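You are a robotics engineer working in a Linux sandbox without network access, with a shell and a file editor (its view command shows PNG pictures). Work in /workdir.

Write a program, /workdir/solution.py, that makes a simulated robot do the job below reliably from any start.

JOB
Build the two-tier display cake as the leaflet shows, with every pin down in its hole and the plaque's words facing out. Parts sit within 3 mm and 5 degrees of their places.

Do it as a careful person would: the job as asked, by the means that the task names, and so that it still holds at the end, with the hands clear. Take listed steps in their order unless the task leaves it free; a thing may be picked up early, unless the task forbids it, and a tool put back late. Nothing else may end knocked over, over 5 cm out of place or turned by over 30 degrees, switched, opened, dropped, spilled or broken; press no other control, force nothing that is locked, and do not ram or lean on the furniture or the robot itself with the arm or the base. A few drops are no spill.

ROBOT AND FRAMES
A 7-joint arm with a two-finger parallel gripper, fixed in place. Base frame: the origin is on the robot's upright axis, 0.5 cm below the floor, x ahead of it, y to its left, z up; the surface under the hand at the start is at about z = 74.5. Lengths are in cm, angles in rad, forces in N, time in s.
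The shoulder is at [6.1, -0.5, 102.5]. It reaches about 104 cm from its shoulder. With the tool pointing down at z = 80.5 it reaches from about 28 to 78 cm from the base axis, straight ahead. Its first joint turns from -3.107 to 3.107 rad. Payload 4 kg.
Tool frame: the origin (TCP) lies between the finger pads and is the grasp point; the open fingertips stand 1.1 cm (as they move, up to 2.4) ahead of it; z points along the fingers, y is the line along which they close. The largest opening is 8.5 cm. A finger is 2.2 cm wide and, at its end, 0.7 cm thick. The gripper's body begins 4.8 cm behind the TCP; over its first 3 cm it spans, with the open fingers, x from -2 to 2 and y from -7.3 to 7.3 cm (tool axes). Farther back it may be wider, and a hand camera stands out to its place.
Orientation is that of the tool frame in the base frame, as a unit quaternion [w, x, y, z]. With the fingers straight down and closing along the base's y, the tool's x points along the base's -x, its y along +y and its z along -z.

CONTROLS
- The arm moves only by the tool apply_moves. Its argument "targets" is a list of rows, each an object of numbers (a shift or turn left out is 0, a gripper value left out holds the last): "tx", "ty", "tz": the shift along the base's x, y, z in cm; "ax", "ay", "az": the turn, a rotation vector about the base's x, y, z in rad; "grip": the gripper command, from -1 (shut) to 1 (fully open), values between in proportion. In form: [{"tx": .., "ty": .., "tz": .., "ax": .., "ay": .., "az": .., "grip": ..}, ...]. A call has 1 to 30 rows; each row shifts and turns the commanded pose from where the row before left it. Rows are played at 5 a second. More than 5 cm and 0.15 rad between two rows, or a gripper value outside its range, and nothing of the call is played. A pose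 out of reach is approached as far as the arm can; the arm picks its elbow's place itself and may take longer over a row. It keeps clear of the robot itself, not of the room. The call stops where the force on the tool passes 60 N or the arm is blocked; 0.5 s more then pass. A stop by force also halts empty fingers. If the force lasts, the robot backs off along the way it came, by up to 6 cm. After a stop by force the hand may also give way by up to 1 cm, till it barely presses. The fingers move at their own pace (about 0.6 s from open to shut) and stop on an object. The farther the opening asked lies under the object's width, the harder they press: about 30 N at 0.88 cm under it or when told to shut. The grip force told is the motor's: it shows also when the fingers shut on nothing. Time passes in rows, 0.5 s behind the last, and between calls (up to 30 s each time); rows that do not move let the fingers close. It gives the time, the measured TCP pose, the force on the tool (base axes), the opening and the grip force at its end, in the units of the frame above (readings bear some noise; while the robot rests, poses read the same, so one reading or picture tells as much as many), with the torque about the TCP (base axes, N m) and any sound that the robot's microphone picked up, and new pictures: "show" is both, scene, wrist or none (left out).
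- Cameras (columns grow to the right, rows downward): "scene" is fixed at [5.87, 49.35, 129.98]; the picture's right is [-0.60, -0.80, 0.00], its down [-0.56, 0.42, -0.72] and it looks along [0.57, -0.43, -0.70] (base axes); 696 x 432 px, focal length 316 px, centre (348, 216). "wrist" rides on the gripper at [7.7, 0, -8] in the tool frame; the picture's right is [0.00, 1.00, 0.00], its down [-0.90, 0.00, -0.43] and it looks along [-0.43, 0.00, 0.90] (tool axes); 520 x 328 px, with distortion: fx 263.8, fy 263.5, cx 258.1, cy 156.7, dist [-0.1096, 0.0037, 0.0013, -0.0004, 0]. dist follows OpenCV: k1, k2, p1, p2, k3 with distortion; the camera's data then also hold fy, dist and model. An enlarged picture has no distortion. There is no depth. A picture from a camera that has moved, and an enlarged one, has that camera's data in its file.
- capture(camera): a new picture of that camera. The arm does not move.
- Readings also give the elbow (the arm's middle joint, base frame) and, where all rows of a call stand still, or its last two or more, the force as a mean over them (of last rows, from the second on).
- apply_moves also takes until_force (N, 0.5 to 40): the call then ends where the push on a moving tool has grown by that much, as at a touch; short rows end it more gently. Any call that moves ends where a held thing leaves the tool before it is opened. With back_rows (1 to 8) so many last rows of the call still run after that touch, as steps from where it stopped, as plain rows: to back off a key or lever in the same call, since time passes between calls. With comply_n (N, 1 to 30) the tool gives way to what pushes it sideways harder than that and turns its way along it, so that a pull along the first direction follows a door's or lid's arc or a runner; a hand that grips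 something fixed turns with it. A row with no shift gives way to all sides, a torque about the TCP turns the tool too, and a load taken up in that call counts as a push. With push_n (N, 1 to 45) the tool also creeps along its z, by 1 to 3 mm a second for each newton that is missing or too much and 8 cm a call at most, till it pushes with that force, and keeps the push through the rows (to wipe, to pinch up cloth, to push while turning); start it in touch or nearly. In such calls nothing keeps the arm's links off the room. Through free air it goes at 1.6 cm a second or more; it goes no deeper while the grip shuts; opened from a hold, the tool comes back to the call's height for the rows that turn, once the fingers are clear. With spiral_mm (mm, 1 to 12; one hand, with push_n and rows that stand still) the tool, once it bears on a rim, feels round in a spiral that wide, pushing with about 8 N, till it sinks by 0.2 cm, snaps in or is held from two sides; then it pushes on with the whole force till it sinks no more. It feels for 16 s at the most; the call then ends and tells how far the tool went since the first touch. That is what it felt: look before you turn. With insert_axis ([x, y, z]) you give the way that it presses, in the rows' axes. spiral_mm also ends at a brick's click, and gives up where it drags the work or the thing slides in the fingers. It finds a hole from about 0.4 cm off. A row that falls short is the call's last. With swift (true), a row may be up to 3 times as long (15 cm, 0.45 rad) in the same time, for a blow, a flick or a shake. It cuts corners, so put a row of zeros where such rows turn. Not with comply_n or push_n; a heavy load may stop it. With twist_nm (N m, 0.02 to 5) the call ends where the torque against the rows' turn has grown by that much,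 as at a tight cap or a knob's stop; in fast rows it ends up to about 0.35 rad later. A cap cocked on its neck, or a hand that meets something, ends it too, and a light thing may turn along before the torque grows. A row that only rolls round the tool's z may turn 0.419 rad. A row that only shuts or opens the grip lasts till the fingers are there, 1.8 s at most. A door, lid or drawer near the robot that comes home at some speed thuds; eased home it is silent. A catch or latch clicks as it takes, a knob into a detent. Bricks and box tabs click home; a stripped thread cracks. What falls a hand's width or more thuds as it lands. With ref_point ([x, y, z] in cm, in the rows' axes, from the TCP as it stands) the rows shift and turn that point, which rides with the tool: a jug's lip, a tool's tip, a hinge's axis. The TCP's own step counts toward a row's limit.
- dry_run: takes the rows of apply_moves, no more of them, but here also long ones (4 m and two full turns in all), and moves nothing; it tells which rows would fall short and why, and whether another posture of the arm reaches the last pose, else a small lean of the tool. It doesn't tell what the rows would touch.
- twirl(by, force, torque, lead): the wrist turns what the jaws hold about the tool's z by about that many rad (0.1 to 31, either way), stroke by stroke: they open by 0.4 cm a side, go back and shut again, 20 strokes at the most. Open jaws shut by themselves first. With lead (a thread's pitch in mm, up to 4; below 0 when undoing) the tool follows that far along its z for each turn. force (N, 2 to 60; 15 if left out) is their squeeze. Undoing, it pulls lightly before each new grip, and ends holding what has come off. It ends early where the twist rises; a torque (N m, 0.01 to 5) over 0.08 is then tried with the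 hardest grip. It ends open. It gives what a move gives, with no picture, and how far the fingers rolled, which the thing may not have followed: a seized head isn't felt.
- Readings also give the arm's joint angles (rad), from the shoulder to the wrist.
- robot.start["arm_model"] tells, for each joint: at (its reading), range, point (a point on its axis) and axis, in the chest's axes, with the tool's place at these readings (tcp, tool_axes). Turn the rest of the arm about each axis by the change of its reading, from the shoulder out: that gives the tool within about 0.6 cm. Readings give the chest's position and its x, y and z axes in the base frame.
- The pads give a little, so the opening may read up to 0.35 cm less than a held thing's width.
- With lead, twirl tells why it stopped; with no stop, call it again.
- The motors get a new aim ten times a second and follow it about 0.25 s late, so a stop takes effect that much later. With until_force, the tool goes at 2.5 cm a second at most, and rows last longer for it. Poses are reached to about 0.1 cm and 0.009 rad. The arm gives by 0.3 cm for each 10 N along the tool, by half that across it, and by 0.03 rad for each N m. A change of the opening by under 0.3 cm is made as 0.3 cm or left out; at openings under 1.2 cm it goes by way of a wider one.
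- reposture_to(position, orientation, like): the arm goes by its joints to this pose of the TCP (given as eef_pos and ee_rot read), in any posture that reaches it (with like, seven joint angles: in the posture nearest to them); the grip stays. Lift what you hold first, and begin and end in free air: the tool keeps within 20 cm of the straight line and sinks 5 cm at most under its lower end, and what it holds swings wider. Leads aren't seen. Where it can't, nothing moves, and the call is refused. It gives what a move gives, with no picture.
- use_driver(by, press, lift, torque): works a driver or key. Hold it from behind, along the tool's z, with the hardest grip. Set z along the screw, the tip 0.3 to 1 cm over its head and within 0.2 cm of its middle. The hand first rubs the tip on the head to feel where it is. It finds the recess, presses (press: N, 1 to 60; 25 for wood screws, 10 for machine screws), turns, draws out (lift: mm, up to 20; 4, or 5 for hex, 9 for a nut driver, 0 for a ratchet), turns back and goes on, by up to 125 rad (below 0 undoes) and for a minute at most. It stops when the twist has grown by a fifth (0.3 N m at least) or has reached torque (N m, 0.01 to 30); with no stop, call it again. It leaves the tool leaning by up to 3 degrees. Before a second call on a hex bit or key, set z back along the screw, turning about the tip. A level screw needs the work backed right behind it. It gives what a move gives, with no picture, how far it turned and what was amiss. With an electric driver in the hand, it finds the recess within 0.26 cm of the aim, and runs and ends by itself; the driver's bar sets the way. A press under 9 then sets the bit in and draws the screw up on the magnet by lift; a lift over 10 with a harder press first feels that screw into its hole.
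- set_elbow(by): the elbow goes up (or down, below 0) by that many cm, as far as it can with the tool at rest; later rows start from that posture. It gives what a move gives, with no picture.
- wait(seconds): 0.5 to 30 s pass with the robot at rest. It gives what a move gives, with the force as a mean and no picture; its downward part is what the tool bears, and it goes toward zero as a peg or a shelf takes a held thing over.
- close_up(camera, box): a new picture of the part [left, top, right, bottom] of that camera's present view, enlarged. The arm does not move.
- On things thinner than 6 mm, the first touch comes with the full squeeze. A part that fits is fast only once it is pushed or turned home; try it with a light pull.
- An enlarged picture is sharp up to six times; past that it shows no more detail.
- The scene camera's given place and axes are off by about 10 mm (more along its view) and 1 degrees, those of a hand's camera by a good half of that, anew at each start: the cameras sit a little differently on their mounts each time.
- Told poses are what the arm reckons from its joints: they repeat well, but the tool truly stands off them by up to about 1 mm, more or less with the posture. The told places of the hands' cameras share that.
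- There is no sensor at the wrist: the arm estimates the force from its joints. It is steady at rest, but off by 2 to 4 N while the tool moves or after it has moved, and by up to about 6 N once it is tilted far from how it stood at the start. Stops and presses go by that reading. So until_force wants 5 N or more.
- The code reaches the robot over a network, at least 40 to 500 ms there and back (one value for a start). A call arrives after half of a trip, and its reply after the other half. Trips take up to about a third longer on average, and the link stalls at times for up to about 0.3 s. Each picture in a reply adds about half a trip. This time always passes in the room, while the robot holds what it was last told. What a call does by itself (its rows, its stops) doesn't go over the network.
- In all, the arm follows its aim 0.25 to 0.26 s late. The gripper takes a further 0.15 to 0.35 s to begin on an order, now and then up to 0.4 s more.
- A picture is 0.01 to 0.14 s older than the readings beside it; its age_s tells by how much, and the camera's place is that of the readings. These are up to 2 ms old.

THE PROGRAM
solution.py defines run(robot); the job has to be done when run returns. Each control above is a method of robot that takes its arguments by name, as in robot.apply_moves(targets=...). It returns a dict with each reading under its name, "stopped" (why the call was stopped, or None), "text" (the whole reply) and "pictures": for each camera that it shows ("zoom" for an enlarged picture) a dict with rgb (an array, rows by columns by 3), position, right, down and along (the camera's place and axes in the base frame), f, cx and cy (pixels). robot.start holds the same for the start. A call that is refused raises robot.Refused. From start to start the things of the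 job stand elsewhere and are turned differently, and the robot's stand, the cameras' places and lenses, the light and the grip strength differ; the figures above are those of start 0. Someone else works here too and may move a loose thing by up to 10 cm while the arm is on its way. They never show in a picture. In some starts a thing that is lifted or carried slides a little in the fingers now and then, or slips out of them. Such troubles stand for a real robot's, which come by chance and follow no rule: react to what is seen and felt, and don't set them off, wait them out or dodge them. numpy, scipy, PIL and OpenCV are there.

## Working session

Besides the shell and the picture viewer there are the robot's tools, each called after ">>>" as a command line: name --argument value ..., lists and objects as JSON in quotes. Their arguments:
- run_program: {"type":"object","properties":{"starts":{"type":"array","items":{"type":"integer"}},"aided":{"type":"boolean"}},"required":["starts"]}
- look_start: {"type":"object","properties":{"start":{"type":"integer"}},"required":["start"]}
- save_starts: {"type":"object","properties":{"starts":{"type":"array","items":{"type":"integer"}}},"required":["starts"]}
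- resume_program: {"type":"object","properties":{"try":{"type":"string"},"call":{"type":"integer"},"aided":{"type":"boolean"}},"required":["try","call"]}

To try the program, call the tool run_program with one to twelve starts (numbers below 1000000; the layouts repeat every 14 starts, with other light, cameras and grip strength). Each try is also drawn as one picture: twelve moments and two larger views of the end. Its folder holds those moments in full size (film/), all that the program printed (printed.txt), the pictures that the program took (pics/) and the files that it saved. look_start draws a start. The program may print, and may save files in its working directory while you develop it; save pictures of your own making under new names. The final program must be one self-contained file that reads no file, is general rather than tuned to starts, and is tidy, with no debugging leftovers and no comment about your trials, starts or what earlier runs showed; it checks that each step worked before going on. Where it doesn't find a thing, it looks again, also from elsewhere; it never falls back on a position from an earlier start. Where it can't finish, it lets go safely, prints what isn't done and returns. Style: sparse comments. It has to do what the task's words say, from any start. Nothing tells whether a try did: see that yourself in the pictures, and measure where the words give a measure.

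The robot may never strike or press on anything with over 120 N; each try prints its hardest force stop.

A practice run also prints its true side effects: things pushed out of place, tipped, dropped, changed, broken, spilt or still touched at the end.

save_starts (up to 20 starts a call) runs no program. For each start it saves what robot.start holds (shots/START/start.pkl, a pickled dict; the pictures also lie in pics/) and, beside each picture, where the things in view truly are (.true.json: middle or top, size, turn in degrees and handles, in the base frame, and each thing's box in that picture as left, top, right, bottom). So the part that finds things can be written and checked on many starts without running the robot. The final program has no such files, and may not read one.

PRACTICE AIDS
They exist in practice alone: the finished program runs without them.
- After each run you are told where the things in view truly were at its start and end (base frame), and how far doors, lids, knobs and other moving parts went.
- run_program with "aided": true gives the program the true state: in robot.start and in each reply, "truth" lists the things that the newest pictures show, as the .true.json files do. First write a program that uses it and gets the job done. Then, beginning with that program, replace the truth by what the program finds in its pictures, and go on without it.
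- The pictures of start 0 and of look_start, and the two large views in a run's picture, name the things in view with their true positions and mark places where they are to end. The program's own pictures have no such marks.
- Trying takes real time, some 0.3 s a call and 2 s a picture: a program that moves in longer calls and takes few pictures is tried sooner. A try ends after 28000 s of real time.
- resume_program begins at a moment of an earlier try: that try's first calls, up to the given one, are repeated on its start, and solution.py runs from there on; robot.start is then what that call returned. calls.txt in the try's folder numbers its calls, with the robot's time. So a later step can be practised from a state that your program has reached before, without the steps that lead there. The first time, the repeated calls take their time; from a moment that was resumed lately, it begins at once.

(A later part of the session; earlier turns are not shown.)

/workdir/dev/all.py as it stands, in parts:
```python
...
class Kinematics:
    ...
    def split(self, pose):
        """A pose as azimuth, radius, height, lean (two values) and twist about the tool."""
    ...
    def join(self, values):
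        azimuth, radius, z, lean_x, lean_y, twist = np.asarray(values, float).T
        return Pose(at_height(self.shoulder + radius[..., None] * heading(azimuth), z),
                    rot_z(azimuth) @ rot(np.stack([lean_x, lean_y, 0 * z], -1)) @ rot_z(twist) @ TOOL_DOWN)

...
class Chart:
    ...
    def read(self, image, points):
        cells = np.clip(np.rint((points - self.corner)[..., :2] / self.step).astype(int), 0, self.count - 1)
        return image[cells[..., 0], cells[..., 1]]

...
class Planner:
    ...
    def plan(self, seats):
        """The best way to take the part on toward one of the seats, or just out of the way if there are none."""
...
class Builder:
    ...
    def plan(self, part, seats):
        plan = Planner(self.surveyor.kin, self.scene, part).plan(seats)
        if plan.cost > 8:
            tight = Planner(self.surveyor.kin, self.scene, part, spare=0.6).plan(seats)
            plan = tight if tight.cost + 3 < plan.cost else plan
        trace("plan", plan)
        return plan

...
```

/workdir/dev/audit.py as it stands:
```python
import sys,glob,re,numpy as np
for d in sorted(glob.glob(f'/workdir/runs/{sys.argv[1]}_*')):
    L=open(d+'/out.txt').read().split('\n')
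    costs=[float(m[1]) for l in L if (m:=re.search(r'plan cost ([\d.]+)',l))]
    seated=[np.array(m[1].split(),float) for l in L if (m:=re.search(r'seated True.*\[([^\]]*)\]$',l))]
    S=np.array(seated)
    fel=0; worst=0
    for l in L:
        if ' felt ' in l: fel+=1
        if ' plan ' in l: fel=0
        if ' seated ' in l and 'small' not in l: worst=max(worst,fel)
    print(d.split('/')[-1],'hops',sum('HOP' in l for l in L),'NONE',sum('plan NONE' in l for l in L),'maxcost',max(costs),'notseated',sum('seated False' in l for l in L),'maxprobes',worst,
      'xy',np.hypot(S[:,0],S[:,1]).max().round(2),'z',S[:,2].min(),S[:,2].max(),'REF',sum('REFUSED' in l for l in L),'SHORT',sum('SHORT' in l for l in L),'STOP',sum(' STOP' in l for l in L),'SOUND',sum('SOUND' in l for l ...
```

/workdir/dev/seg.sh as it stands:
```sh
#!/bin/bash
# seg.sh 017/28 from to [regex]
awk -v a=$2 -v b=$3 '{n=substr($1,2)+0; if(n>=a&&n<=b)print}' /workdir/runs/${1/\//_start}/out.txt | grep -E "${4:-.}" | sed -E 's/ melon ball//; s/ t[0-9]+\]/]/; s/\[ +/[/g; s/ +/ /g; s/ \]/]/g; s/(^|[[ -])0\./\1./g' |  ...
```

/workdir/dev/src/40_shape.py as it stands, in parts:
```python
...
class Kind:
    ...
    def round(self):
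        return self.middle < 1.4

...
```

View /workdir/runs/044_start110/film.png

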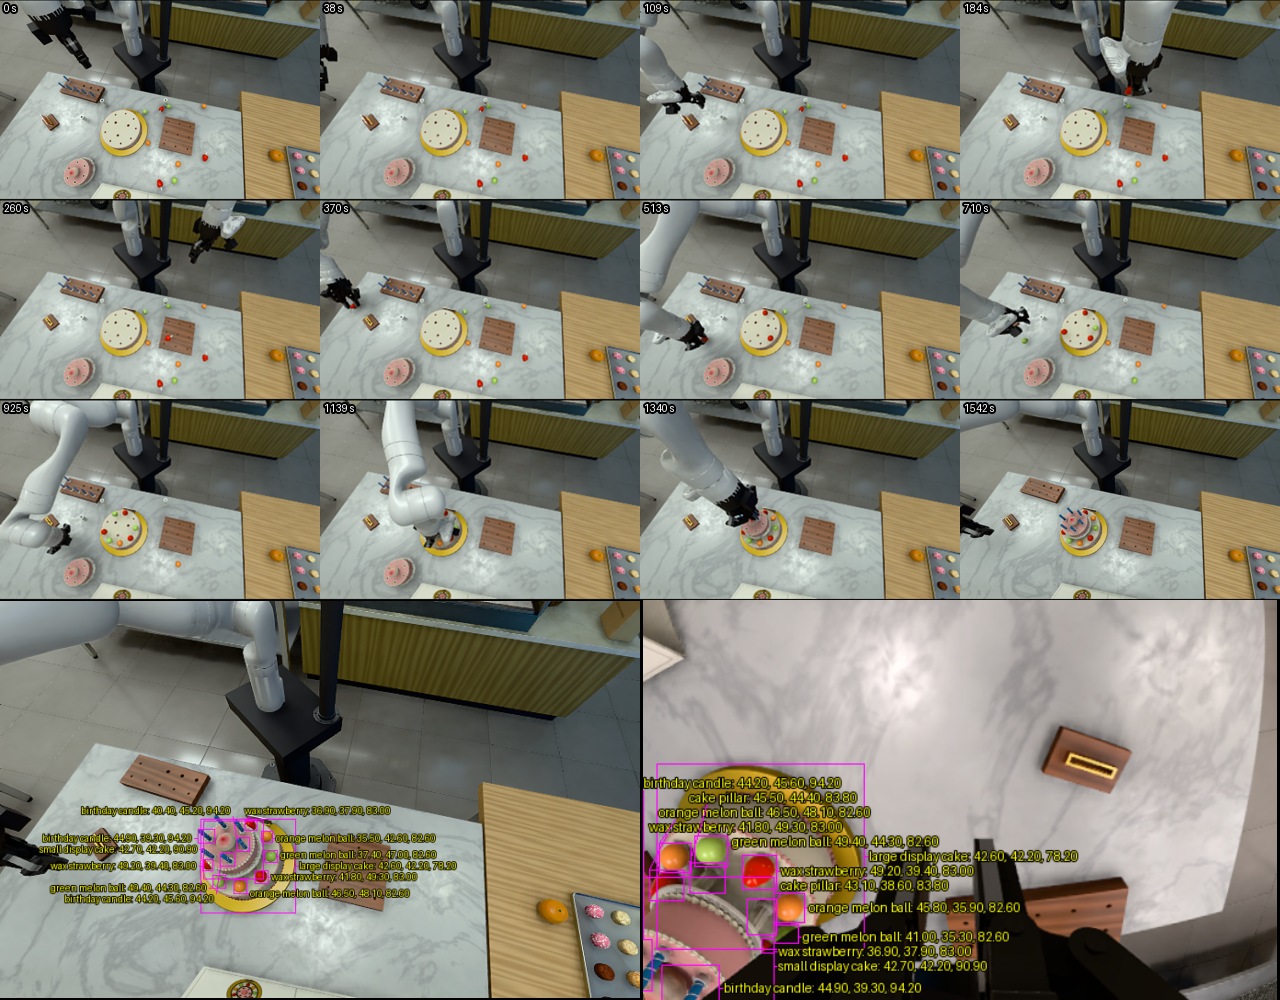

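```bash
cd /workdir && grep -h -A2 "seated False" runs/044_*/out.txt | cut -c1-130 | head -30
```

```text
[688 p221 t1266] seated False small cake [42.73 41.95 91.65] tilt 0.0 [-0.02  0.06  0.3 ]
[692 p223 t1270] measured small cake [42.57 42.2  91.75] tilt 0.2 2
[696 p225 t1276] upright [0.14 0.82 0.78]
--
[736 p237 t1352] seated False candle [40.44 45.   94.94] tilt 0.0 [ 0.01 -0.01  0.25]
[740 p239 t1356] upright [0.33 0.96 0.8 ]
[740 p239 t1356] measured candle [40.44 45.01 95.16] tilt 1.4 2
--
[785 p253 t1442] seated False candle [44.08 45.66 94.99] tilt 0.0 [0.04 0.05 0.39]
[789 p255 t1447] upright [0.11 0.73 0.76]
[789 p255 t1447] measured candle [44.13 45.5  95.02] tilt 0.4 2
--
[490 p155 t1152] seated False pillar [41.12 40.15 85.04] tilt 0.0 [-0.01  0.06 -0.53]
[496 p158 t1162] upright [0.33 0.66 0.66 0.88]
[496 p158 t1162] measured pillar [41.14 40.13 84.91] tilt 0.6 3
--
[520 p166 t1216] seated False pillar [37.54 45.18 84.99] tilt 0.0 [ 0.05 -0.05 -0.5 ]
[527 p169 t1230] upright [0.33 0.49 0.65 0.91]
[527 p169 t1230] crooked [0.33 0.23 0.31 0.65] pillar [37.3  45.98 85.11] tilt 20.2
--
[513 p165 t996] seated False pillar [49.   36.59 84.56] tilt 0.0 [ 0.02  0.06 -0.53]
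[519 p168 t1004] upright [0.33 0.63 0.76 0.88]
[519 p168 t1004] measured pillar [49.05 36.56 84.46] tilt 0.3 3
--
[543 p176 t1046] seated False pillar [44.09 40.31 84.55] tilt 0.0 [-0.01 -0.01 -0.53]
[549 p179 t1055] upright [0.33 0.56 0.72 0.9 ]
[549 p179 t1055] measured pillar [44.05 40.4  84.47] tilt 0.7 3
```

>>> run_program --starts '[121,122,123,124,125,126,127,128]'

```text
start 121: the program ran to its end; ended at 1352 s after 683 calls; force stops 0; side effects: none; picture: runs/045_start121/film.png
truly, at the start (base frame, cm): large display cake middle [53.2, 15.9, 77.4], turned -87.0 degrees; wax strawberry middle [68.6, 41.5, 74.8], turned -160.0 degrees; green melon ball middle [43.1, 54.7, 75.0], turned 80.0 degrees; orange melon ball middle [40.5, 33.0, 74.5], turned 106.0 degrees; wax strawberry middle [28.6, 36.9, 74.8], turned 102.0 degrees; green melon ball middle [42.1, 51.9, 75.2], turned -168.0 degrees; orange melon ball middle [35.6, 27.7, 74.5], turned 61.0 degrees; wax strawberry middle [35.1, 47.2, 74.8], turned -171.0 degrees; green melon ball middle [34.5, 33.0, 74.5], turned -122.0 degrees; orange melon ball middle [65.6, 36.5, 74.7], turned -84.0 degrees; cake pillar middle [32.3, -6.3, 76.6], turned 76.0 degrees; cake pillar middle [38.0, 5.9, 76.6], turned 128.0 degrees; cake pillar middle [31.8, 14.0, 76.6], turned -164.0 degrees; small display cake middle [64.3, -7.2, 78.4], turned 34.0 degrees; birthday candle middle [39.6, -23.6, 78.0], turned 91.0 degrees; birthday candle middle [44.1, -5.1, 78.0], turned 91.0 degrees
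truly, at the end (base frame, cm): large display cake middle [53.2, 15.9, 77.4], turned -87.0 degrees; wax strawberry middle [57.1, 10.0, 82.1], turned -58.0 degrees; green melon ball middle [60.1, 13.9, 81.8], turned 47.0 degrees; orange melon ball middle [52.4, 8.8, 81.8], turned 111.0 degrees; wax strawberry middle [56.4, 22.3, 82.1], turned -102.0 degrees; green melon ball middle [48.1, 11.0, 81.8], turned -33.0 degrees; orange melon ball middle [59.8, 18.7, 81.8], turned 25.0 degrees; wax strawberry middle [46.1, 15.5, 82.1], turned 119.0 degrees; green melon ball middle [51.6, 22.8, 81.8], turned -112.0 degrees; orange melon ball middle [47.5, 20.1, 81.8], turned -4.0 degrees; cake pillar middle [51.6, 12.7, 83.0], turned -116.0 degrees; cake pillar middle [51.2, 18.9, 83.0], turned -20.0 degrees; cake pillar middle [56.8, 16.1, 83.0], turned -71.0 degrees; small display cake middle [53.1, 15.8, 90.1], turned 33.0 degrees; birthday candle middle [56.4, 14.1, 93.4], turned -177.0 degrees; birthday candle middle [49.8, 17.5, 93.4], turned 18.0 degrees
[683 p224 t1352] END 20 real 1008 cpu 81

start 122: the program ran to its end; ended at 1666 s after 790 calls; force stops 0; side effects: none; picture: runs/045_start122/film.png
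truly, at the start (base frame, cm): large display cake middle [64.1, 20.8, 78.8], turned -98.0 degrees; wax strawberry middle [38.4, 22.9, 76.2], turned 169.0 degrees; green melon ball middle [55.0, 36.2, 75.9], turned -15.0 degrees; orange melon ball middle [69.9, 41.8, 76.7], turned -5.0 degrees; wax strawberry middle [43.0, 44.5, 76.2], turned -180.0 degrees; green melon ball middle [52.2, 64.4, 76.7], turned 45.0 degrees; orange melon ball middle [44.9, 33.5, 75.9], turned -64.0 degrees; wax strawberry middle [46.7, 21.0, 76.3], turned 163.0 degrees; green melon ball middle [77.5, 52.0, 76.1], turned -84.0 degrees; orange melon ball middle [57.1, 34.9, 76.7], turned -13.0 degrees; cake pillar middle [42.8, 18.5, 78.0], turned -113.0 degrees; cake pillar middle [51.4, -28.9, 78.0], turned 35.0 degrees; cake pillar middle [47.4, 7.4, 78.0], turned -44.0 degrees; small display cake middle [68.0, -3.2, 79.8], turned 114.0 degrees; birthday candle middle [44.1, -16.4, 79.4], turned 86.0 degrees; birthday candle middle [49.9, 1.7, 79.4], turned 86.0 degrees
truly, at the end (base frame, cm): large display cake middle [64.1, 20.7, 78.8], turned -98.0 degrees; wax strawberry middle [57.0, 21.7, 83.6], turned 51.0 degrees; green melon ball middle [63.8, 27.8, 83.2], turned 20.0 degrees; orange melon ball middle [59.3, 26.0, 83.2], turned -70.0 degrees; wax strawberry middle [68.4, 26.4, 83.6], turned -101.0 degrees; green melon ball middle [58.1, 17.0, 83.2], turned 142.0 degrees; orange melon ball middle [61.9, 14.0, 83.2], turned -14.0 degrees; cake pillar middle [61.8, 17.9, 84.4], turned 178.0 degrees; cake pillar middle [62.6, 24.1, 84.4], turned -1.0 degrees; small display cake middle [64.0, 20.8, 91.5], turned -98.0 degrees; birthday candle middle [66.9, 18.6, 94.8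], turned 18.0 degrees; birthday candle middle [63.4, 17.1, 94.8], turned -86.0 degrees; birthday candle middle [64.4, 24.4, 94.8], turned -25.0 degrees; birthday candle middle [61.0, 23.1, 94.8], turned 138.0 degrees; birthday candle middle [60.5, 19.3, 94.8], turned -12.0 degrees; birthday candle middle [67.3, 22.2, 94.8], turned -26.0 degrees
[790 p245 t1666] END 20 real 1211 cpu 87

start 123: the program ran to its end; ended at 1387 s after 736 calls; force stops 0; side effects: none; picture: runs/045_start123/film.png
truly, at the start (base frame, cm): large display cake middle [48.8, 34.9, 78.8], turned 14.0 degrees; wax strawberry middle [37.5, 70.3, 76.2], turned 179.0 degrees; green melon ball middle [64.2, 52.2, 75.9], turned -126.0 degrees; orange melon ball middle [51.0, 65.2, 75.9], turned 44.0 degrees; wax strawberry middle [34.0, 44.7, 76.3], turned 152.0 degrees; green melon ball middle [62.0, 65.1, 76.7], turned -143.0 degrees; orange melon ball middle [46.2, 48.4, 76.4], turned 38.0 degrees; wax strawberry middle [29.8, 59.7, 76.2], turned -78.0 degrees; green melon ball middle [32.8, 34.9, 75.9], turned 148.0 degrees; orange melon ball middle [27.9, 57.4, 76.5], turned -46.0 degrees; cake pillar middle [56.5, -7.8, 78.0], turned 111.0 degrees; cake pillar middle [63.7, -9.0, 78.0], turned 125.0 degrees; cake pillar middle [34.3, 19.6, 78.0], turned -154.0 degrees; small display cake middle [61.6, 14.5, 79.8], turned -24.0 degrees; birthday candle middle [43.2, -5.7, 79.4], turned 103.0 degrees; birthday candle middle [43.5, 13.3, 79.4], turned 103.0 degrees
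truly, at the end (base frame, cm): large display cake middle [48.8, 34.9, 78.8], turned 14.0 degrees; wax strawberry middle [50.6, 28.0, 83.6], turned 43.0 degrees; green melon ball middle [42.4, 32.0, 83.2], turned -174.0 degrees; orange melon ball middle [44.9, 40.8, 83.2], turned -62.0 degrees; wax strawberry middle [54.0, 39.8, 83.6], turned -166.0 degrees; green melon ball middle [54.6, 30.7, 83.2], turned -86.0 degrees; orange melon ball middle [55.9, 35.3, 83.2], turned -168.0 degrees; wax strawberry middle [42.0, 36.9, 83.6], turned 49.0 degrees; green melon ball middle [49.6, 42.0, 83.2], turned -157.0 degrees; orange melon ball middle [45.7, 28.5, 83.2], turned 38.0 degrees; cake pillar middle [48.0, 38.4, 84.4], turned 95.0 degrees; cake pillar middle [46.2, 32.5, 84.4], turned 76.0 degrees; cake pillar middle [52.3, 33.9, 84.4], turned 70.0 degrees; small display cake middle [48.9, 35.0, 91.5], turned 133.0 degrees; birthday candle middle [46.3, 37.6, 94.8], turned 177.0 degrees; birthday candle middle [49.9, 38.5, 94.8], turned -34.0 degrees
[736 p239 t1387] END 20 real 1036 cpu 83

start 124: the program ran to its end; ended at 1094 s after 533 calls; force stops 0; side effects: none; picture: runs/045_start124/film.png
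truly, at the start (base frame, cm): large display cake middle [42.6, 42.2, 77.3], turned -53.0 degrees; wax strawberry middle [19.9, 77.2, 74.7], turned -79.0 degrees; green melon ball middle [38.1, 75.1, 74.4], turned -43.0 degrees; orange melon ball middle [36.8, 55.4, 74.4], turned -164.0 degrees; wax strawberry middle [20.4, 45.5, 74.7], turned 97.0 degrees; green melon ball middle [16.4, 46.3, 75.0], turned 28.0 degrees; orange melon ball middle [0.6, 58.9, 74.4], turned -160.0 degrees; wax strawberry middle [43.5, 72.1, 74.8], turned -34.0 degrees; green melon ball middle [28.4, 41.3, 75.2], turned -61.0 degrees; orange melon ball middle [31.4, 71.2, 74.4], turned 154.0 degrees; cake pillar middle [16.5, 44.3, 76.5], turned -21.0 degrees; cake pillar middle [54.5, 24.7, 76.5], turned -60.0 degrees; cake pillar middle [42.3, 23.2, 76.5], turned -100.0 degrees; small display cake middle [67.1, 45.4, 78.3], turned -123.0 degrees; birthday candle middle [51.0, -2.0, 77.9], turned 124.0 degrees; birthday candle middle [44.7, 15.9, 77.9], turned 124.0 degrees
truly, at the end (base frame, cm): large display cake middle [42.6, 42.2, 77.3], turned -53.0 degrees; wax strawberry middle [41.7, 49.2, 82.1], turned -16.0 degrees; green melon ball middle [38.1, 75.1, 74.4], turned -43.0 degrees; orange melon ball middle [36.8, 55.4, 74.4], turned -164.0 degrees; wax strawberry middle [37.0, 37.9, 82.1], turned 6.0 degrees; green melon ball middle [16.4, 46.3, 75.0], turned 28.0 degrees; orange melon ball middle [0.6, 58.9, 74.4], turned -160.0 degrees; wax strawberry middle [67.6, 27.2, 74.7], turned -17.0 degrees; green melon ball middle [28.4, 41.3, 75.2], turned -61.0 degrees; orange melon ball middle [31.4, 71.2, 74.4], turned 154.0 degrees; cake pillar middle [16.5, 44.3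, 76.5], turned -21.0 degrees; cake pillar middle [54.5, 24.7, 76.5], turned -60.0 degrees; cake pillar middle [42.3, 23.2, 76.5], turned -100.0 degrees; small display cake middle [67.1, 45.4, 78.3], turned -123.0 degrees; birthday candle middle [51.0, -2.0, 77.9], turned 124.0 degrees; birthday candle middle [44.7, 15.9, 77.9], turned 124.0 degrees
[533 p156 t1094] END 3 real 685 cpu 77

start 125: the program ran to its end; ended at 1459 s after 719 calls; force stops 0; side effects: none; picture: runs/045_start125/film.png
truly, at the start (base frame, cm): large display cake middle [52.9, 21.7, 77.2], turned -78.0 degrees; wax strawberry middle [32.9, 56.6, 74.6], turned -107.0 degrees; green melon ball middle [30.8, 59.6, 74.8], turned 10.0 degrees; orange melon ball middle [60.1, 38.8, 75.1], turned 73.0 degrees; wax strawberry middle [35.5, 43.1, 74.6], turned 89.0 degrees; green melon ball middle [34.7, 66.0, 74.3], turned 156.0 degrees; orange melon ball middle [49.4, 35.1, 74.7], turned -177.0 degrees; wax strawberry middle [30.8, 24.4, 74.6], turned 21.0 degrees; green melon ball middle [69.8, 43.3, 74.3], turned -174.0 degrees; orange melon ball middle [28.9, 44.9, 74.3], turned 57.0 degrees; cake pillar middle [37.5, 9.2, 76.4], turned -93.0 degrees; cake pillar middle [42.2, -30.5, 76.4], turned 9.0 degrees; cake pillar middle [36.4, -1.5, 76.4], turned 61.0 degrees; small display cake middle [64.3, -1.2, 78.2], turned -163.0 degrees; birthday candle middle [49.4, -16.7, 77.8], turned 112.0 degrees; birthday candle middle [46.7, 2.1, 77.8], turned 112.0 degrees
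truly, at the end (base frame, cm): large display cake middle [52.9, 21.7, 77.2], turned -78.0 degrees; wax strawberry middle [57.7, 16.4, 81.9], turned 0.0 degrees; green melon ball middle [48.5, 16.0, 81.6], turned 89.0 degrees; orange melon ball middle [46.7, 25.0, 81.6], turned -109.0 degrees; wax strawberry middle [45.9, 20.2, 81.9], turned 60.0 degrees; green melon ball middle [50.2, 28.3, 81.6], turned 153.0 degrees; orange melon ball middle [53.1, 14.6, 81.6], turned -123.0 degrees; wax strawberry middle [55.2, 28.4, 81.9], turned -66.0 degrees; green melon ball middle [60.0, 20.7, 81.6], turned -169.0 degrees; orange melon ball middle [59.0, 25.4, 81.6], turned -106.0 degrees; cake pillar middle [56.5, 22.4, 82.8], turned 159.0 degrees; cake pillar middle [50.6, 24.4, 82.8], turned -20.0 degrees; cake pillar middle [51.8, 18.3, 82.8], turned -143.0 degrees; small display cake middle [53.0, 21.7, 89.9], turned -79.0 degrees; birthday candle middle [53.6, 18.0, 93.2], turned 123.0 degrees; birthday candle middle [49.5, 22.9, 93.2], turned -53.0 degrees
[719 p234 t1459] END 20 real 1054 cpu 82

start 126: the program ran to its end; ended at 1904 s after 949 calls; force stops 0; side effects: none; picture: runs/045_start126/film.png
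truly, at the start (base frame, cm): large display cake middle [52.3, 22.5, 78.7], turned -81.0 degrees; wax strawberry middle [48.2, 36.3, 76.1], turned 117.0 degrees; green melon ball middle [33.0, 44.6, 76.4], turned -68.0 degrees; orange melon ball middle [33.9, 56.9, 76.1], turned -174.0 degrees; wax strawberry middle [54.6, 56.0, 76.1], turned 171.0 degrees; green melon ball middle [67.1, 45.4, 76.4], turned -117.0 degrees; orange melon ball middle [60.1, 46.1, 75.9], turned 134.0 degrees; wax strawberry middle [36.9, 24.9, 76.2], turned 91.0 degrees; green melon ball middle [48.4, 39.4, 76.6], turned -111.0 degrees; orange melon ball middle [26.6, 41.1, 75.8], turned 93.0 degrees; cake pillar middle [54.4, -26.7, 78.0], turned -32.0 degrees; cake pillar middle [55.3, -7.2, 78.0], turned -52.0 degrees; cake pillar middle [37.6, 16.7, 78.0], turned -59.0 degrees; small display cake middle [66.4, 1.1, 79.8], turned -143.0 degrees; birthday candle middle [41.1, -17.7, 79.3], turned 98.0 degrees; birthday candle middle [43.2, 1.2, 79.3], turned 98.0 degrees
truly, at the end (base frame, cm): large display cake middle [52.3, 22.5, 78.7], turned -81.0 degrees; wax strawberry middle [54.9, 29.1, 83.5], turned -38.0 degrees; green melon ball middle [50.0, 29.3, 83.2], turned 57.0 degrees; orange melon ball middle [52.1, 15.4, 83.2], turned 141.0 degrees; wax strawberry middle [56.7, 17.0, 83.5], turned 19.0 degrees; green melon ball middle [59.2, 21.1, 83.2], turned 7.0 degrees; orange melon ball middle [46.2, 26.3, 83.2], turned 149.0 degrees; wax strawberry middle [45.3, 21.5, 83.5], turned 80.0 degrees; green melon ball middle [47.6, 17.2, 83.2], turned 110.0 degrees; orange melon ball middle [58.5, 25.9, 83.2], turned -81.0 degrees; cake pillar middle [50.1, 25.4, 84.3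], turned 171.0 degrees; cake pillar middle [55.9, 23.1, 84.3], turned -164.0 degrees; cake pillar middle [51.0, 19.2, 84.3], turned 143.0 degrees; small display cake middle [52.3, 22.6, 91.4], turned 158.0 degrees; birthday candle middle [55.7, 21.3, 94.8], turned 1.0 degrees; birthday candle middle [52.9, 18.9, 94.8], turned -59.0 degrees
[949 p289 t1904] END 20 real 1302 cpu 104

start 127: the program ran to its end; ended at 1392 s after 709 calls; force stops 0; side effects: none; picture: runs/045_start127/film.png
truly, at the start (base frame, cm): large display cake middle [45.1, -36.4, 76.9], turned -126.0 degrees; wax strawberry middle [49.8, 5.4, 74.3], turned -42.0 degrees; green melon ball middle [70.4, 0.2, 74.5], turned -31.0 degrees; orange melon ball middle [59.0, -32.4, 74.0], turned 113.0 degrees; wax strawberry middle [81.8, -12.3, 74.3], turned -89.0 degrees; green melon ball middle [48.1, -6.4, 74.0], turned 58.0 degrees; orange melon ball middle [20.5, -33.1, 74.0], turned 179.0 degrees; wax strawberry middle [49.7, -21.1, 74.3], turned 17.0 degrees; green melon ball middle [41.8, 0.7, 74.8], turned 49.0 degrees; orange melon ball middle [69.5, -6.9, 74.8], turned -173.0 degrees; cake pillar middle [7.9, -63.8, 74.0], turned 122.0 degrees; cake pillar middle [15.2, -73.9, 76.1], turned 106.0 degrees; cake pillar middle [8.5, -67.3, 76.1], turned 60.0 degrees; small display cake middle [47.1, -65.8, 77.9], turned -98.0 degrees; birthday candle middle [10.7, -57.8, 77.5], turned 50.0 degrees; birthday candle middle [26.1, -46.8, 77.5], turned 50.0 degrees
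truly, at the end (base frame, cm): large display cake middle [45.1, -36.4, 76.9], turned -126.0 degrees; wax strawberry middle [39.3, -32.2, 81.7], turned -36.0 degrees; green melon ball middle [49.1, -42.3, 81.4], turned -38.0 degrees; orange melon ball middle [40.0, -41.4, 81.4], turned 169.0 degrees; wax strawberry middle [51.5, -33.5, 81.7], turned -95.0 degrees; green melon ball middle [38.0, -37.0, 81.4], turned 103.0 degrees; orange melon ball middle [51.9, -38.4, 81.4], turned 175.0 degrees; wax strawberry middle [44.3, -43.5, 81.7], turned -116.0 degrees; green melon ball middle [48.1, -30.0, 81.4], turned -64.0 degrees; orange melon ball middle [43.4, -29.6, 81.4], turned 176.0 degrees; cake pillar middle [45.5, -32.9, 82.5], turned -150.0 degrees; cake pillar middle [48.0, -38.6, 82.5], turned -79.0 degrees; cake pillar middle [41.8, -37.9, 82.5], turned 9.0 degrees; small display cake middle [45.1, -36.5, 89.6], turned -6.0 degrees; birthday candle middle [43.6, -33.1, 92.9], turned 147.0 degrees; birthday candle middle [41.4, -36.1, 92.9], turned 162.0 degrees
[709 p229 t1392] END 20 real 1032 cpu 82

start 128: the program ran to its end; ended at 1479 s after 676 calls; force stops 0; side effects: none; picture: runs/045_start128/film.png
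truly, at the start (base frame, cm): large display cake middle [42.7, 46.9, 77.5], turned -71.0 degrees; wax strawberry middle [14.2, 47.8, 74.9], turned 175.0 degrees; green melon ball middle [21.1, 54.6, 76.3], turned -10.0 degrees; orange melon ball middle [10.2, 68.4, 74.6], turned 8.0 degrees; wax strawberry middle [7.2, 72.0, 74.9], turned 126.0 degrees; green melon ball middle [32.1, 75.4, 74.6], turned -124.0 degrees; orange melon ball middle [18.1, 75.9, 75.4], turned 123.0 degrees; wax strawberry middle [19.7, 73.3, 74.9], turned -132.0 degrees; green melon ball middle [26.9, 50.2, 74.6], turned 10.0 degrees; orange melon ball middle [37.1, 28.1, 74.6], turned -139.0 degrees; cake pillar middle [39.1, 7.4, 76.7], turned 86.0 degrees; cake pillar middle [72.6, 17.0, 76.7], turned 50.0 degrees; cake pillar middle [33.2, 17.6, 76.7], turned 24.0 degrees; small display cake middle [59.0, 28.1, 78.5], turned -71.0 degrees; birthday candle middle [48.7, 4.7, 78.1], turned 111.0 degrees; birthday candle middle [46.4, 23.5, 78.1], turned 111.0 degrees
truly, at the end (base frame, cm): large display cake middle [42.7, 46.9, 77.5], turned -71.0 degrees; wax strawberry middle [36.0, 44.6, 82.2], turned -71.0 degrees; green melon ball middle [39.1, 40.7, 81.9], turned 69.0 degrees; orange melon ball middle [48.2, 51.4, 81.9], turned -106.0 degrees; wax strawberry middle [44.0, 53.9, 82.2], turned -20.0 degrees; green melon ball middle [49.8, 46.8, 81.9], turned -102.0 degrees; orange melon ball middle [36.0, 49.4, 81.9], turned -143.0 degrees; wax strawberry middle [48.1, 42.3, 82.2], turned 6.0 degrees; green melon ball middle [39.2, 53.1, 81.9], turned 59.0 degrees; orange melon ball middle [43.9, 39.9, 81.9], turned 47.0 degrees; cake pillar middle [39.9, 49.2, 83.1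], turned 85.0 degrees; cake pillar middle [42.0, 43.4, 83.1], turned -31.0 degrees; small display cake middle [42.7, 46.9, 90.2], turned 170.0 degrees; birthday candle middle [46.3, 46.2, 93.5], turned 13.0 degrees; birthday candle middle [43.9, 43.5, 93.5], turned -79.0 degrees; birthday candle middle [41.5, 50.4, 93.5], turned 3.0 degrees
[676 p218 t1479] END 20 real 1057 cpu 86
```

```bash
cd /workdir && python3 dev/audit.py 045; grep -E "measured|plan|seated|Stopped" runs/045_start124/out.txt | cut -c1-150 | head -70
```

```text
045_start121 hops 6 NONE 0 maxcost 9.73 notseated 0 maxprobes 1 xy 0.1 z -0.2 0.24 REF 0 SHORT 0 STOP 0 SOUND 0 SB 0 The cake is built.
045_start122 hops 8 NONE 0 maxcost 7.71 notseated 1 maxprobes 11 xy 0.09 z -0.28 0.14 REF 0 SHORT 0 STOP 0 SOUND 0 SB 0 The cake is built.
045_start123 hops 9 NONE 0 maxcost 9.25 notseated 0 maxprobes 1 xy 0.11 z -0.23 0.23 REF 0 SHORT 0 STOP 0 SOUND 0 SB 0 The cake is built.
045_start124 hops 21 NONE 0 maxcost 7.16 notseated 0 maxprobes 1 xy 0.05 z -0.14 -0.07 REF 0 SHORT 0 STOP 0 SOUND 0 SB 0 Not in place: strawberry, gree
045_start125 hops 8 NONE 0 maxcost 7.25 notseated 0 maxprobes 1 xy 0.12 z -0.27 0.12 REF 0 SHORT 0 STOP 0 SOUND 0 SB 0 The cake is built.
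045_start126 hops 19 NONE 0 maxcost 8.9 notseated 0 maxprobes 1 xy 0.09 z -0.13 0.18 REF 0 SHORT 0 STOP 0 SOUND 0 SB 0 The cake is built.
045_start127 hops 7 NONE 0 maxcost 7.19 notseated 0 maxprobes 1 xy 0.09 z -0.23 0.14 REF 0 SHORT 0 STOP 0 SOUND 0 SB 0 The cake is built.
045_start128 hops 5 NONE 0 maxcost 9.51 notseated 1 maxprobes 1 xy 0.12 z -0.24 0.17 REF 0 SHORT 0 STOP 0 SOUND 0 SB 0 The cake is built.
[61 p30 t116] measured plaque [69.39 13.71 77.34] tilt 0.1 3
[61 p30 t116] plan cost 0.49 lean 3 gamma 3 skew 0 gc 0.00 room 1.3 seat [10.8  0.  -5.6]
[78 p35 t148] seated True plaque [33.91 35.65 77.12] tilt 0.0 [ 0.01  0.02 -0.14]
[85 p38 t162] measured strawberry [20.13 45.45 74.66] tilt 112.0 3
[85 p38 t162] plan cost 6.54 lean 0 gamma -112 skew 0 gc 0.83 room 1.3 HOP [ 6.08 63.21 74.65] tilt 87.0
[105 p43 t206] measured strawberry [ 8.   63.43 74.74] tilt 112.1 3
[105 p43 t206] plan cost 5.50 lean 44 gamma 68 skew 0 gc 0.33 room 1.3 HOP [ 3.99 71.56 74.65] tilt 87.0
[124 p48 t241] measured strawberry [ 5.89 71.09 74.65] tilt 111.6 3
[124 p48 t241] plan cost 5.25 lean 44 gamma 68 skew 0 gc 0.33 room 1.3 HOP [ 3.99 71.56 74.65] tilt 87.0
[143 p53 t280] measured strawberry [ 5.37 70.41 74.67] tilt 112.3 3
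[143 p53 t280] plan cost 5.25 lean 44 gamma 68 skew 0 gc 0.33 room 1.3 HOP [ 3.99 71.56 74.65] tilt 87.0
[163 p58 t318] measured strawberry [ 5.82 71.01 74.62] tilt 111.4 3
[163 p58 t318] plan cost 5.29 lean 43 gamma 68 skew 0 gc 0.33 room 1.3 HOP [ 3.99 71.56 74.65] tilt 87.0
[182 p63 t358] measured strawberry [ 5.35 70.49 74.69] tilt 112.2 3
[182 p63 t358] plan cost 5.62 lean 29 gamma 83 skew 0 gc 0.33 room 1.3 HOP [67.03 28.9  74.65] tilt 87.0
[201 p68 t401] measured strawberry [66.62 27.02 74.67] tilt 111.0 3
[201 p68 t401] plan cost 4.86 lean 28 gamma 83 skew 0 gc 0.33 room 1.3 HOP [67.03 28.9  74.65] tilt 87.0
[221 p73 t442] measured strawberry [66.97 27.17 74.69] tilt 111.5 3
[221 p73 t442] plan cost 4.94 lean 28 gamma 83 skew 0 gc 0.33 room 1.3 HOP [68.07 27.11 74.65] tilt 87.0
[240 p78 t484] measured strawberry [66.8  28.51 74.58] tilt 111.7 3
[240 p78 t484] plan cost 4.92 lean 29 gamma 83 skew 0 gc 0.33 room 1.3 HOP [67.03 28.9  74.65] tilt 87.0
[259 p83 t521] measured strawberry [66.55 26.91 74.62] tilt 110.8 3
[259 p83 t521] plan cost 4.86 lean 28 gamma 83 skew 0 gc 0.33 room 1.3 HOP [67.03 28.9  74.65] tilt 87.0
[278 p88 t558] measured strawberry [66.57 27.06 74.68] tilt 111.0 3
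[278 p88 t558] plan cost 4.93 lean 28 gamma 83 skew 0 gc 0.33 room 1.3 HOP [68.07 27.11 74.65] tilt 87.0
[297 p93 t597] measured strawberry [67.11 27.7  74.66] tilt 87.3 3
[297 p93 t597] plan cost 1.09 lean 32 gamma 55 skew 0 gc 0.35 room 1.3 seat [7.1 0.  0. ]
[314 p98 t632] seated True strawberry [36.95 37.94 82.4 ] tilt 0.0 [-0.01  0.03 -0.07]
[320 p101 t645] measured strawberry [19.93 77.32 74.64] tilt 111.1 3
[320 p101 t645] plan cost 7.16 lean 31 gamma -142 skew 0 gc 0.33 room 1.3 HOP [ 6.15 63.21 75.1 ] tilt 110.0
[342 p106 t689] measured strawberry [ 7.3  63.27 74.7 ] tilt 111.9 3
[342 p106 t689] plan cost 5.53 lean 44 gamma 68 skew 0 gc 0.33 room 1.3 HOP [ 3.99 71.56 74.65] tilt 87.0
[361 p111 t724] measured strawberry [ 5.45 70.44 74.66] tilt 111.8 3
[361 p111 t724] plan cost 5.60 lean 29 gamma 83 skew 0 gc 0.33 room 1.3 HOP [67.03 28.9  74.65] tilt 87.0
[380 p116 t769] measured strawberry [66.91 27.13 74.72] tilt 111.6 3
[380 p116 t769] plan cost 4.93 lean 29 gamma 83 skew 0 gc 0.33 room 1.3 HOP [68.07 27.11 74.65] tilt 87.0
[400 p121 t810] measured strawberry [66.62 28.35 74.64] tilt 111.2 3
[400 p121 t810] plan cost 4.89 lean 28 gamma 83 skew 0 gc 0.33 room 1.3 HOP [67.03 28.9  74.65] tilt 87.0
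[419 p126 t850] measured strawberry [66.86 27.03 74.68] tilt 111.9 3
[419 p126 t850] plan cost 4.93 lean 29 gamma 83 skew 0 gc 0.33 room 1.3 HOP [68.07 27.11 74.65] tilt 87.0
[438 p131 t890] measured strawberry [66.72 28.54 74.66] tilt 110.9 3
[438 p131 t890] plan cost 4.86 lean 28 gamma 83 skew 0 gc 0.33 room 1.3 HOP [67.03 28.9  74.65] tilt 87.0
[457 p136 t931] measured strawberry [67.55 27.04 74.71] tilt 112.3 3
[457 p136 t931] plan cost 4.87 lean 29 gamma 83 skew 0 gc 0.33 room 1.3 HOP [67.03 28.9  74.65] tilt 87.0
[476 p141 t971] measured strawberry [66.62 26.99 74.67] tilt 111.0 3
[476 p141 t971] plan cost 4.86 lean 28 gamma 83 skew 0 gc 0.33 room 1.3 HOP [67.03 28.9  74.65] tilt 87.0
[496 p146 t1010] measured strawberry [66.99 27.82 74.73] tilt 86.5 3
[496 p146 t1010] plan cost 1.01 lean 32 gamma 55 skew 0 gc 0.21 room 1.3 seat [-3.55 -6.15  0.  ]
[513 p151 t1046] seated True strawberry [41.72 49.27 82.44] tilt 0.0 [-0.01  0.05 -0.11]
[519 p154 t1059] measured strawberry [43.4  71.84 74.64] tilt 113.3 3
[519 p154 t1059] plan cost 5.80 lean 30 gamma 83 skew 0 gc 0.33 room 1.3 HOP [67.03 28.9  74.65] tilt 87.0
Stopped: the strawberry could not be seated.
```

```bash
cd /workdir && W=150 dev/seg.sh 045/124 201 300 | head -40; sed -n 60,104p dev/src/40_shape.py; cat > dev/t_hop.py <<'E'
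import sys,glob,re,numpy as np,collections
R=collections.defaultdict(list)
for d in sorted(glob.glob('/workdir/runs/0[2-4]*/out.txt')):
    if int(d.split('/')[-2][:3])<int(sys.argv[2]): continue
    L=open(d).read().split('\n'); last=None; plan=None
    for l in L:
        if m:=re.search(r'measured (\w+).*tilt ([\d.]+)',l.split('<')[0]):
            if plan and m[1]==plan[0]==sys.argv[1]: R[plan[1:]].append(f"{d.split('/')[-2][9:]}:{float(m[2]):.0f}")
            last=(m[1],float(m[2])); plan=None
        if m:=re.search(r'lean (\d+) gamma (\S+) skew (\S+) gc (\S+).*HOP.*tilt ([\d.]+)',l): plan=(last[0],round(float(m[5])),int(m[2]),m[4],round(last[1]/25)*25)
        if 'SETBACK' in l: plan=None
for k in sorted(R): print(k,' '.join(R[k]))
E
python3 dev/t_hop.py strawberry 21
```

```text
[201 p68] measured strawberry [66.62 27.02 74.67] tilt 111.0 3
[201 p68] plan cost 4.86 lean 28 gamma 83 skew 0 gc .33 room 1.3 HOP [67.03 28.9 74.65] tilt 87.0
[206 p69] last look [-.01 .02 -.]
[208 p69] gripped 2.48 2.7 39.4 [.01 -.03 .06]
[210 p70] in hand strawberry [66.58 26.99 78.71] tilt 111.0 [.02 -. .01] [. .08 -.04]
[213 p70] felt [.04 .06 -.16] True F[1.7 2.1 1.6]
[221 p73] measured strawberry [66.97 27.17 74.69] tilt 111.5 3
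[221 p73] plan cost 4.94 lean 28 gamma 83 skew 0 gc .33 room 1.3 HOP [68.07 27.11 74.65] tilt 87.0
[225 p74] last look [-.03 .04 -.02]
[227 p74] gripped 2.52 2.7 40.2 [.06 -.03 -.04]
[229 p75] in hand strawberry [67.03 27.12 78.72] tilt 111.5 [.08 -.01 .03] [-. .06 .02]
[232 p75] felt [.09 .04 -.15] True F[. .2 .5]
[240 p78] measured strawberry [66.8 28.51 74.58] tilt 111.7 3
[240 p78] plan cost 4.92 lean 29 gamma 83 skew 0 gc .33 room 1.3 HOP [67.03 28.9 74.65] tilt 87.0
[244 p79] last look [-. . -.02]
[246 p79] gripped 2.48 2.7 39.8 [-.05 -.01 -.04]
[248 p80] in hand strawberry [66.83 28.48 78.65] tilt 111.8 [-.05 -. -.02] [.01 -.05 -.04]
[251 p80] felt [-.05 .05 -.14] True F[.1 .4 .8]
[259 p83] measured strawberry [66.55 26.91 74.62] tilt 110.8 3
[259 p83] plan cost 4.86 lean 28 gamma 83 skew 0 gc .33 room 1.3 HOP [67.03 28.9 74.65] tilt 87.0
[263 p84] last look [-.04 .07 -.03]
[265 p84] gripped 2.48 2.7 39.3 [-.02 -.06 .01]
[267 p85] in hand strawberry [66.51 26.99 78.7] tilt 110.8 [.05 . .01] [.03 .01 -.2]
[270 p85] felt [-.04 -.03 -.14] True F[.3 .5 1.3]
[278 p88] measured strawberry [66.57 27.06 74.68] tilt 111.0 3
[278 p88] plan cost 4.93 lean 28 gamma 83 skew 0 gc .33 room 1.3 HOP [68.07 27.11 74.65] tilt 87.0
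[282 p89] last look [.01 .03 .01]
[284 p89] gripped 2.48 2.7 39.9 [-.02 -.01 .02]
[286 p90] in hand strawberry [66.58 27.04 78.66] tilt 110.9 [.01 -. .01] [-.01 .04 .05]
[289 p90] felt [-.04 -.01 -.15] True F[-.5 1.2 3.2]
[297 p93] measured strawberry [67.11 27.7 74.66] tilt 87.3 3
[297 p93] plan cost 1.09 lean 32 gamma 55 skew 0 gc .35 room 1.3 seat [7.1 . .]
    @property
    def round(self):
        return self.middle < 1.4

    @cached_property
    def points(self):
        return np.vstack([piece.points for piece in self.pieces])

    @cached_property
    def reach(self):
        return norm(self.points - self.middle * UP, axis=1).max()

    def width(self, height):
        return 2 * max(piece.radius(height) for piece in self.pieces)

    def centre(self, pose):
        return pose.p + self.middle * pose.z

    def about(self, centre, turn):
        return Pose(centre - self.middle * turn[..., 2], turn)

    def resting(self, ground, yaw, tilt):
        """Poses of the part on points of the ground."""
        turn = rot_z(yaw) @ rot(rad(tilt) * LEFT)
        lowest = ((self.points - self.middle * UP) @ rot(rad(tilt) * LEFT)[2]).min()
        return self.about(ground - lowest * UP, turn)


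def fruit(name, colour, profile, middle, rests):
    return Kind(name, [THIN_PIN, Piece(colour, profile)], middle, rests, [
        Grip(middle, [(0.95, 0), (0.7, 0), (0.5, 0), (0.5, 0.25)], range(10, 56, 5)),
        Grip(middle, [(0.6, 0)] + ANYWHERE, range(-172, 180, 15), (0, -14, 14, -28, 28, -40, 40), 0.05),
        Grip(middle, [(0.7, 0), (0.45, 0)] + ANYWHERE, range(-180, 180, 20), NEARLY_END_TO_END, 0.5)])


ANYWHERE = [(0.95, 0), (0.9, 0.5), (0.9, -0.5), (0.45, 0.4), (0.45, -0.4)]
NEARLY_END_TO_END = (-50, 50, -60, 60, -72, 72, -88, 88)
FROM_THE_SIDE = [sign * angle for angle in range(45, 136, 15) for sign in (1, -1)]
THIN_PIN = Piece("white", [(-PIN_LENGTH, 0.12), (-0.87, 0.2), (0, 0.2)])
BALL = [(1.25 + 1.35 * np.sin(a), 1.35 * np.cos(a)) for a in np.linspace(-1.35, 1.55, 21)]
BERRY = [(0.1, 0.4), (0.2, 0.79), (0.35, 1.03), (0.55, 1.23), (0.8, 1.33), (1.1, 1.345), (1.5, 1.3), (2.0, 1.12),
         (2.5, 0.88), (2.9, 0.66), (3.15, 0.36), (3.28, 0.1)]
STRAWBERRY = fruit("strawberry", "red", BERRY, 1.2, (87, 110))
GREEN_BALL = fruit("green melon ball", "green", BALL, 1.25, (60, 85, 111, 144, 180))
ORANGE_BALL = fruit("orange melon ball", "orange", BALL, 1.25, GREEN_BALL.rests)
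(87, -142, '0.62', 125) 34:112
(87, -142, '0.83', 100) 68:112 110:87
(87, -142, '1.08', 100) 76:111
(87, -127, '0.33', 100) 62:111 76:112 118:112
(87, -127, '0.57', 100) 29:86 29:111
(87, -112, '0.33', 100) 39:111 39:86 41:111 37:111 39:112 39:111 40:111 41:86 63:111 63:87 65:111 65:87 67:86 75:112 79:110 77:86 81:111 83:112 85:86 116:86 117:111 121:87 123:111
(87, -112, '0.33', 125) 56:111 79:112
(87, -112, '0.57', 100) 37:112 49:86 77:112 84:86 125:111 127:111
(87, -112, '0.62', 100) 41:110 55:110 69:112 83:111
(87, -112, '0.82', 100) 41:111 71:111 71:86 85:86 122:110
(87, -112, '0.83', 100) 54:110 68:86 82:86 110:112 124:112
(87, -112, '1.03', 100) 35:112 42:86 56:86 66:111 126:113
(87, -112, '1.08', 100) 58:112
(87, -112, '1.32', 100) 49:111 77:111
(87, -112, '1.32', 125) 63:111 120:112
(87, -112, '1.53', 100) 77:111
(87, -100, '1.76', 100) 77:113 119:86
(87, -97, '0.09', 75) 58:112 128:110
(87, -97, '0.09', 100) 35:111 44:111 49:112 58:111 59:87 60:86 55:112 61:110 61:87 67:112 68:86 69:86 69:111 69:86 69:111 72:111 71:86 73:86 74:112 74:111 74:112 75:111 81:111 85:86 115:86 117:112 119:87 120:86 120:86 123:112 127:86
(87, -97, '0.33', 100) 31:111 37:87 39:111 64:111 75:112 75:87 114:112 116:111
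(87, -97, '0.33', 125) 125:111
(87, -97, '0.82', 125) 121:111
(87, -82, '0.33', 100) 36:86 39:112 41:87 39:111 41:87 50:111 56:112 50:111 50:86 55:86 64:110 70:110 78:114 81:110 83:86 84:111 120:111 123:86 125:110 126:111
(87, -82, '0.33', 125) 78:113
(87, 68, '0.33', 100) 40:112 66:111 84:112 124:112 124:112 124:111 124:112 124:112 126:112 126:111 126:111 126:113 126:112 126:111 126:112 126:112
(87, 68, '0.33', 125) 126:112
(87, 68, '0.62', 100) 56:111 70:87 126:112 126:112
(87, 68, '0.86', 100) 34:112
(87, 68, '1.08', 100) 76:87
(87, 83, '0.09', 75) 35:87
(87, 83, '0.33', 100) 36:86 38:87 40:110 40:87 40:111 41:87 40:86 41:87 42:112 50:110 50:111 52:111 50:111 50:111 61:87 64:111 61:111 67:87 75:111 78:87 78:86 80:112 82:110 110:87 117:87 120:87 120:112 122:112 124:111 124:112 124:112 124:111 124:111 124:87 124:112 124:111 124:112 124:111 124:112 124:111 124:86 125:87 126:111
(87, 83, '0.33', 125) 38:111 40:112 40:111 54:109 68:112 78:110 78:111 80:111 110:112
(87, 83, '0.83', 125) 122:111
(87, 83, '1.08', 100) 62:86 118:111
(87, 98, '0.09', 100) 35:86 50:86 50:112 69:86 80:113 83:111 120:111
(87, 98, '0.33', 100) 60:87 66:86 71:86 72:87 74:109 74:87 77:111 77:87 81:111 116:86
(87, 98, '0.33', 125) 77:112
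(87, 98, '0.57', 100) 61:111 61:111
(87, 98, '1.32', 100) 50:112 114:88 119:111 128:86
(87, 100, '1.76', 100) 49:112 63:87 77:87
(87, 113, '0.33', 100) 31:87 37:112 29:86 40:87 44:87 58:86 59:86 65:87 72:87 71:111 79:87 82:86 114:112 115:87 121:88 128:86
(87, 113, '0.57', 100) 31:87
(87, 113, '0.62', 100) 29:86
(87, 113, '0.82', 100) 52:111 80:111
(87, 113, '0.83', 100) 71:86 127:87
(87, 113, '1.03', 100) 36:86 38:114 50:111 64:87 70:110 78:87 80:112
(87, 113, '1.32', 100) 84:87
(87, 113, '1.53', 125) 122:112
(87, 128, '0.33', 100) 40:111 66:87 73:86
(87, 128, '0.57', 100) 42:86 56:87 70:86 126:87
(110, -157, '0.62', 100) 34:111 62:110 118:112
(110, -157, '1.08', 100) 73:111 74:112 116:111
(110, -142, '0.33', 100) 124:112
(110, -127, '0.33', 100) 35:87
(110, -127, '0.57', 100) 50:110
(110, -112, '0.09', 100) 38:111
(110, -112, '0.09', 125) 37:111
(110, 83, '0.33', 100) 66:110
(110, 98, '0.09', 100) 84:111
(110, 113, '0.09', 100) 37:111 61:111 61:111 75:111 117:111
(110, 113, '0.86', 100) 44:112
(110, 113, '1.03', 100) 52:111
(110, 140, '2.54', 100) 59:111 60:111 115:110
(110, 143, '0.33', 100) 40:111 54:111
(110, 160, '2.33', 100) 31:111
```

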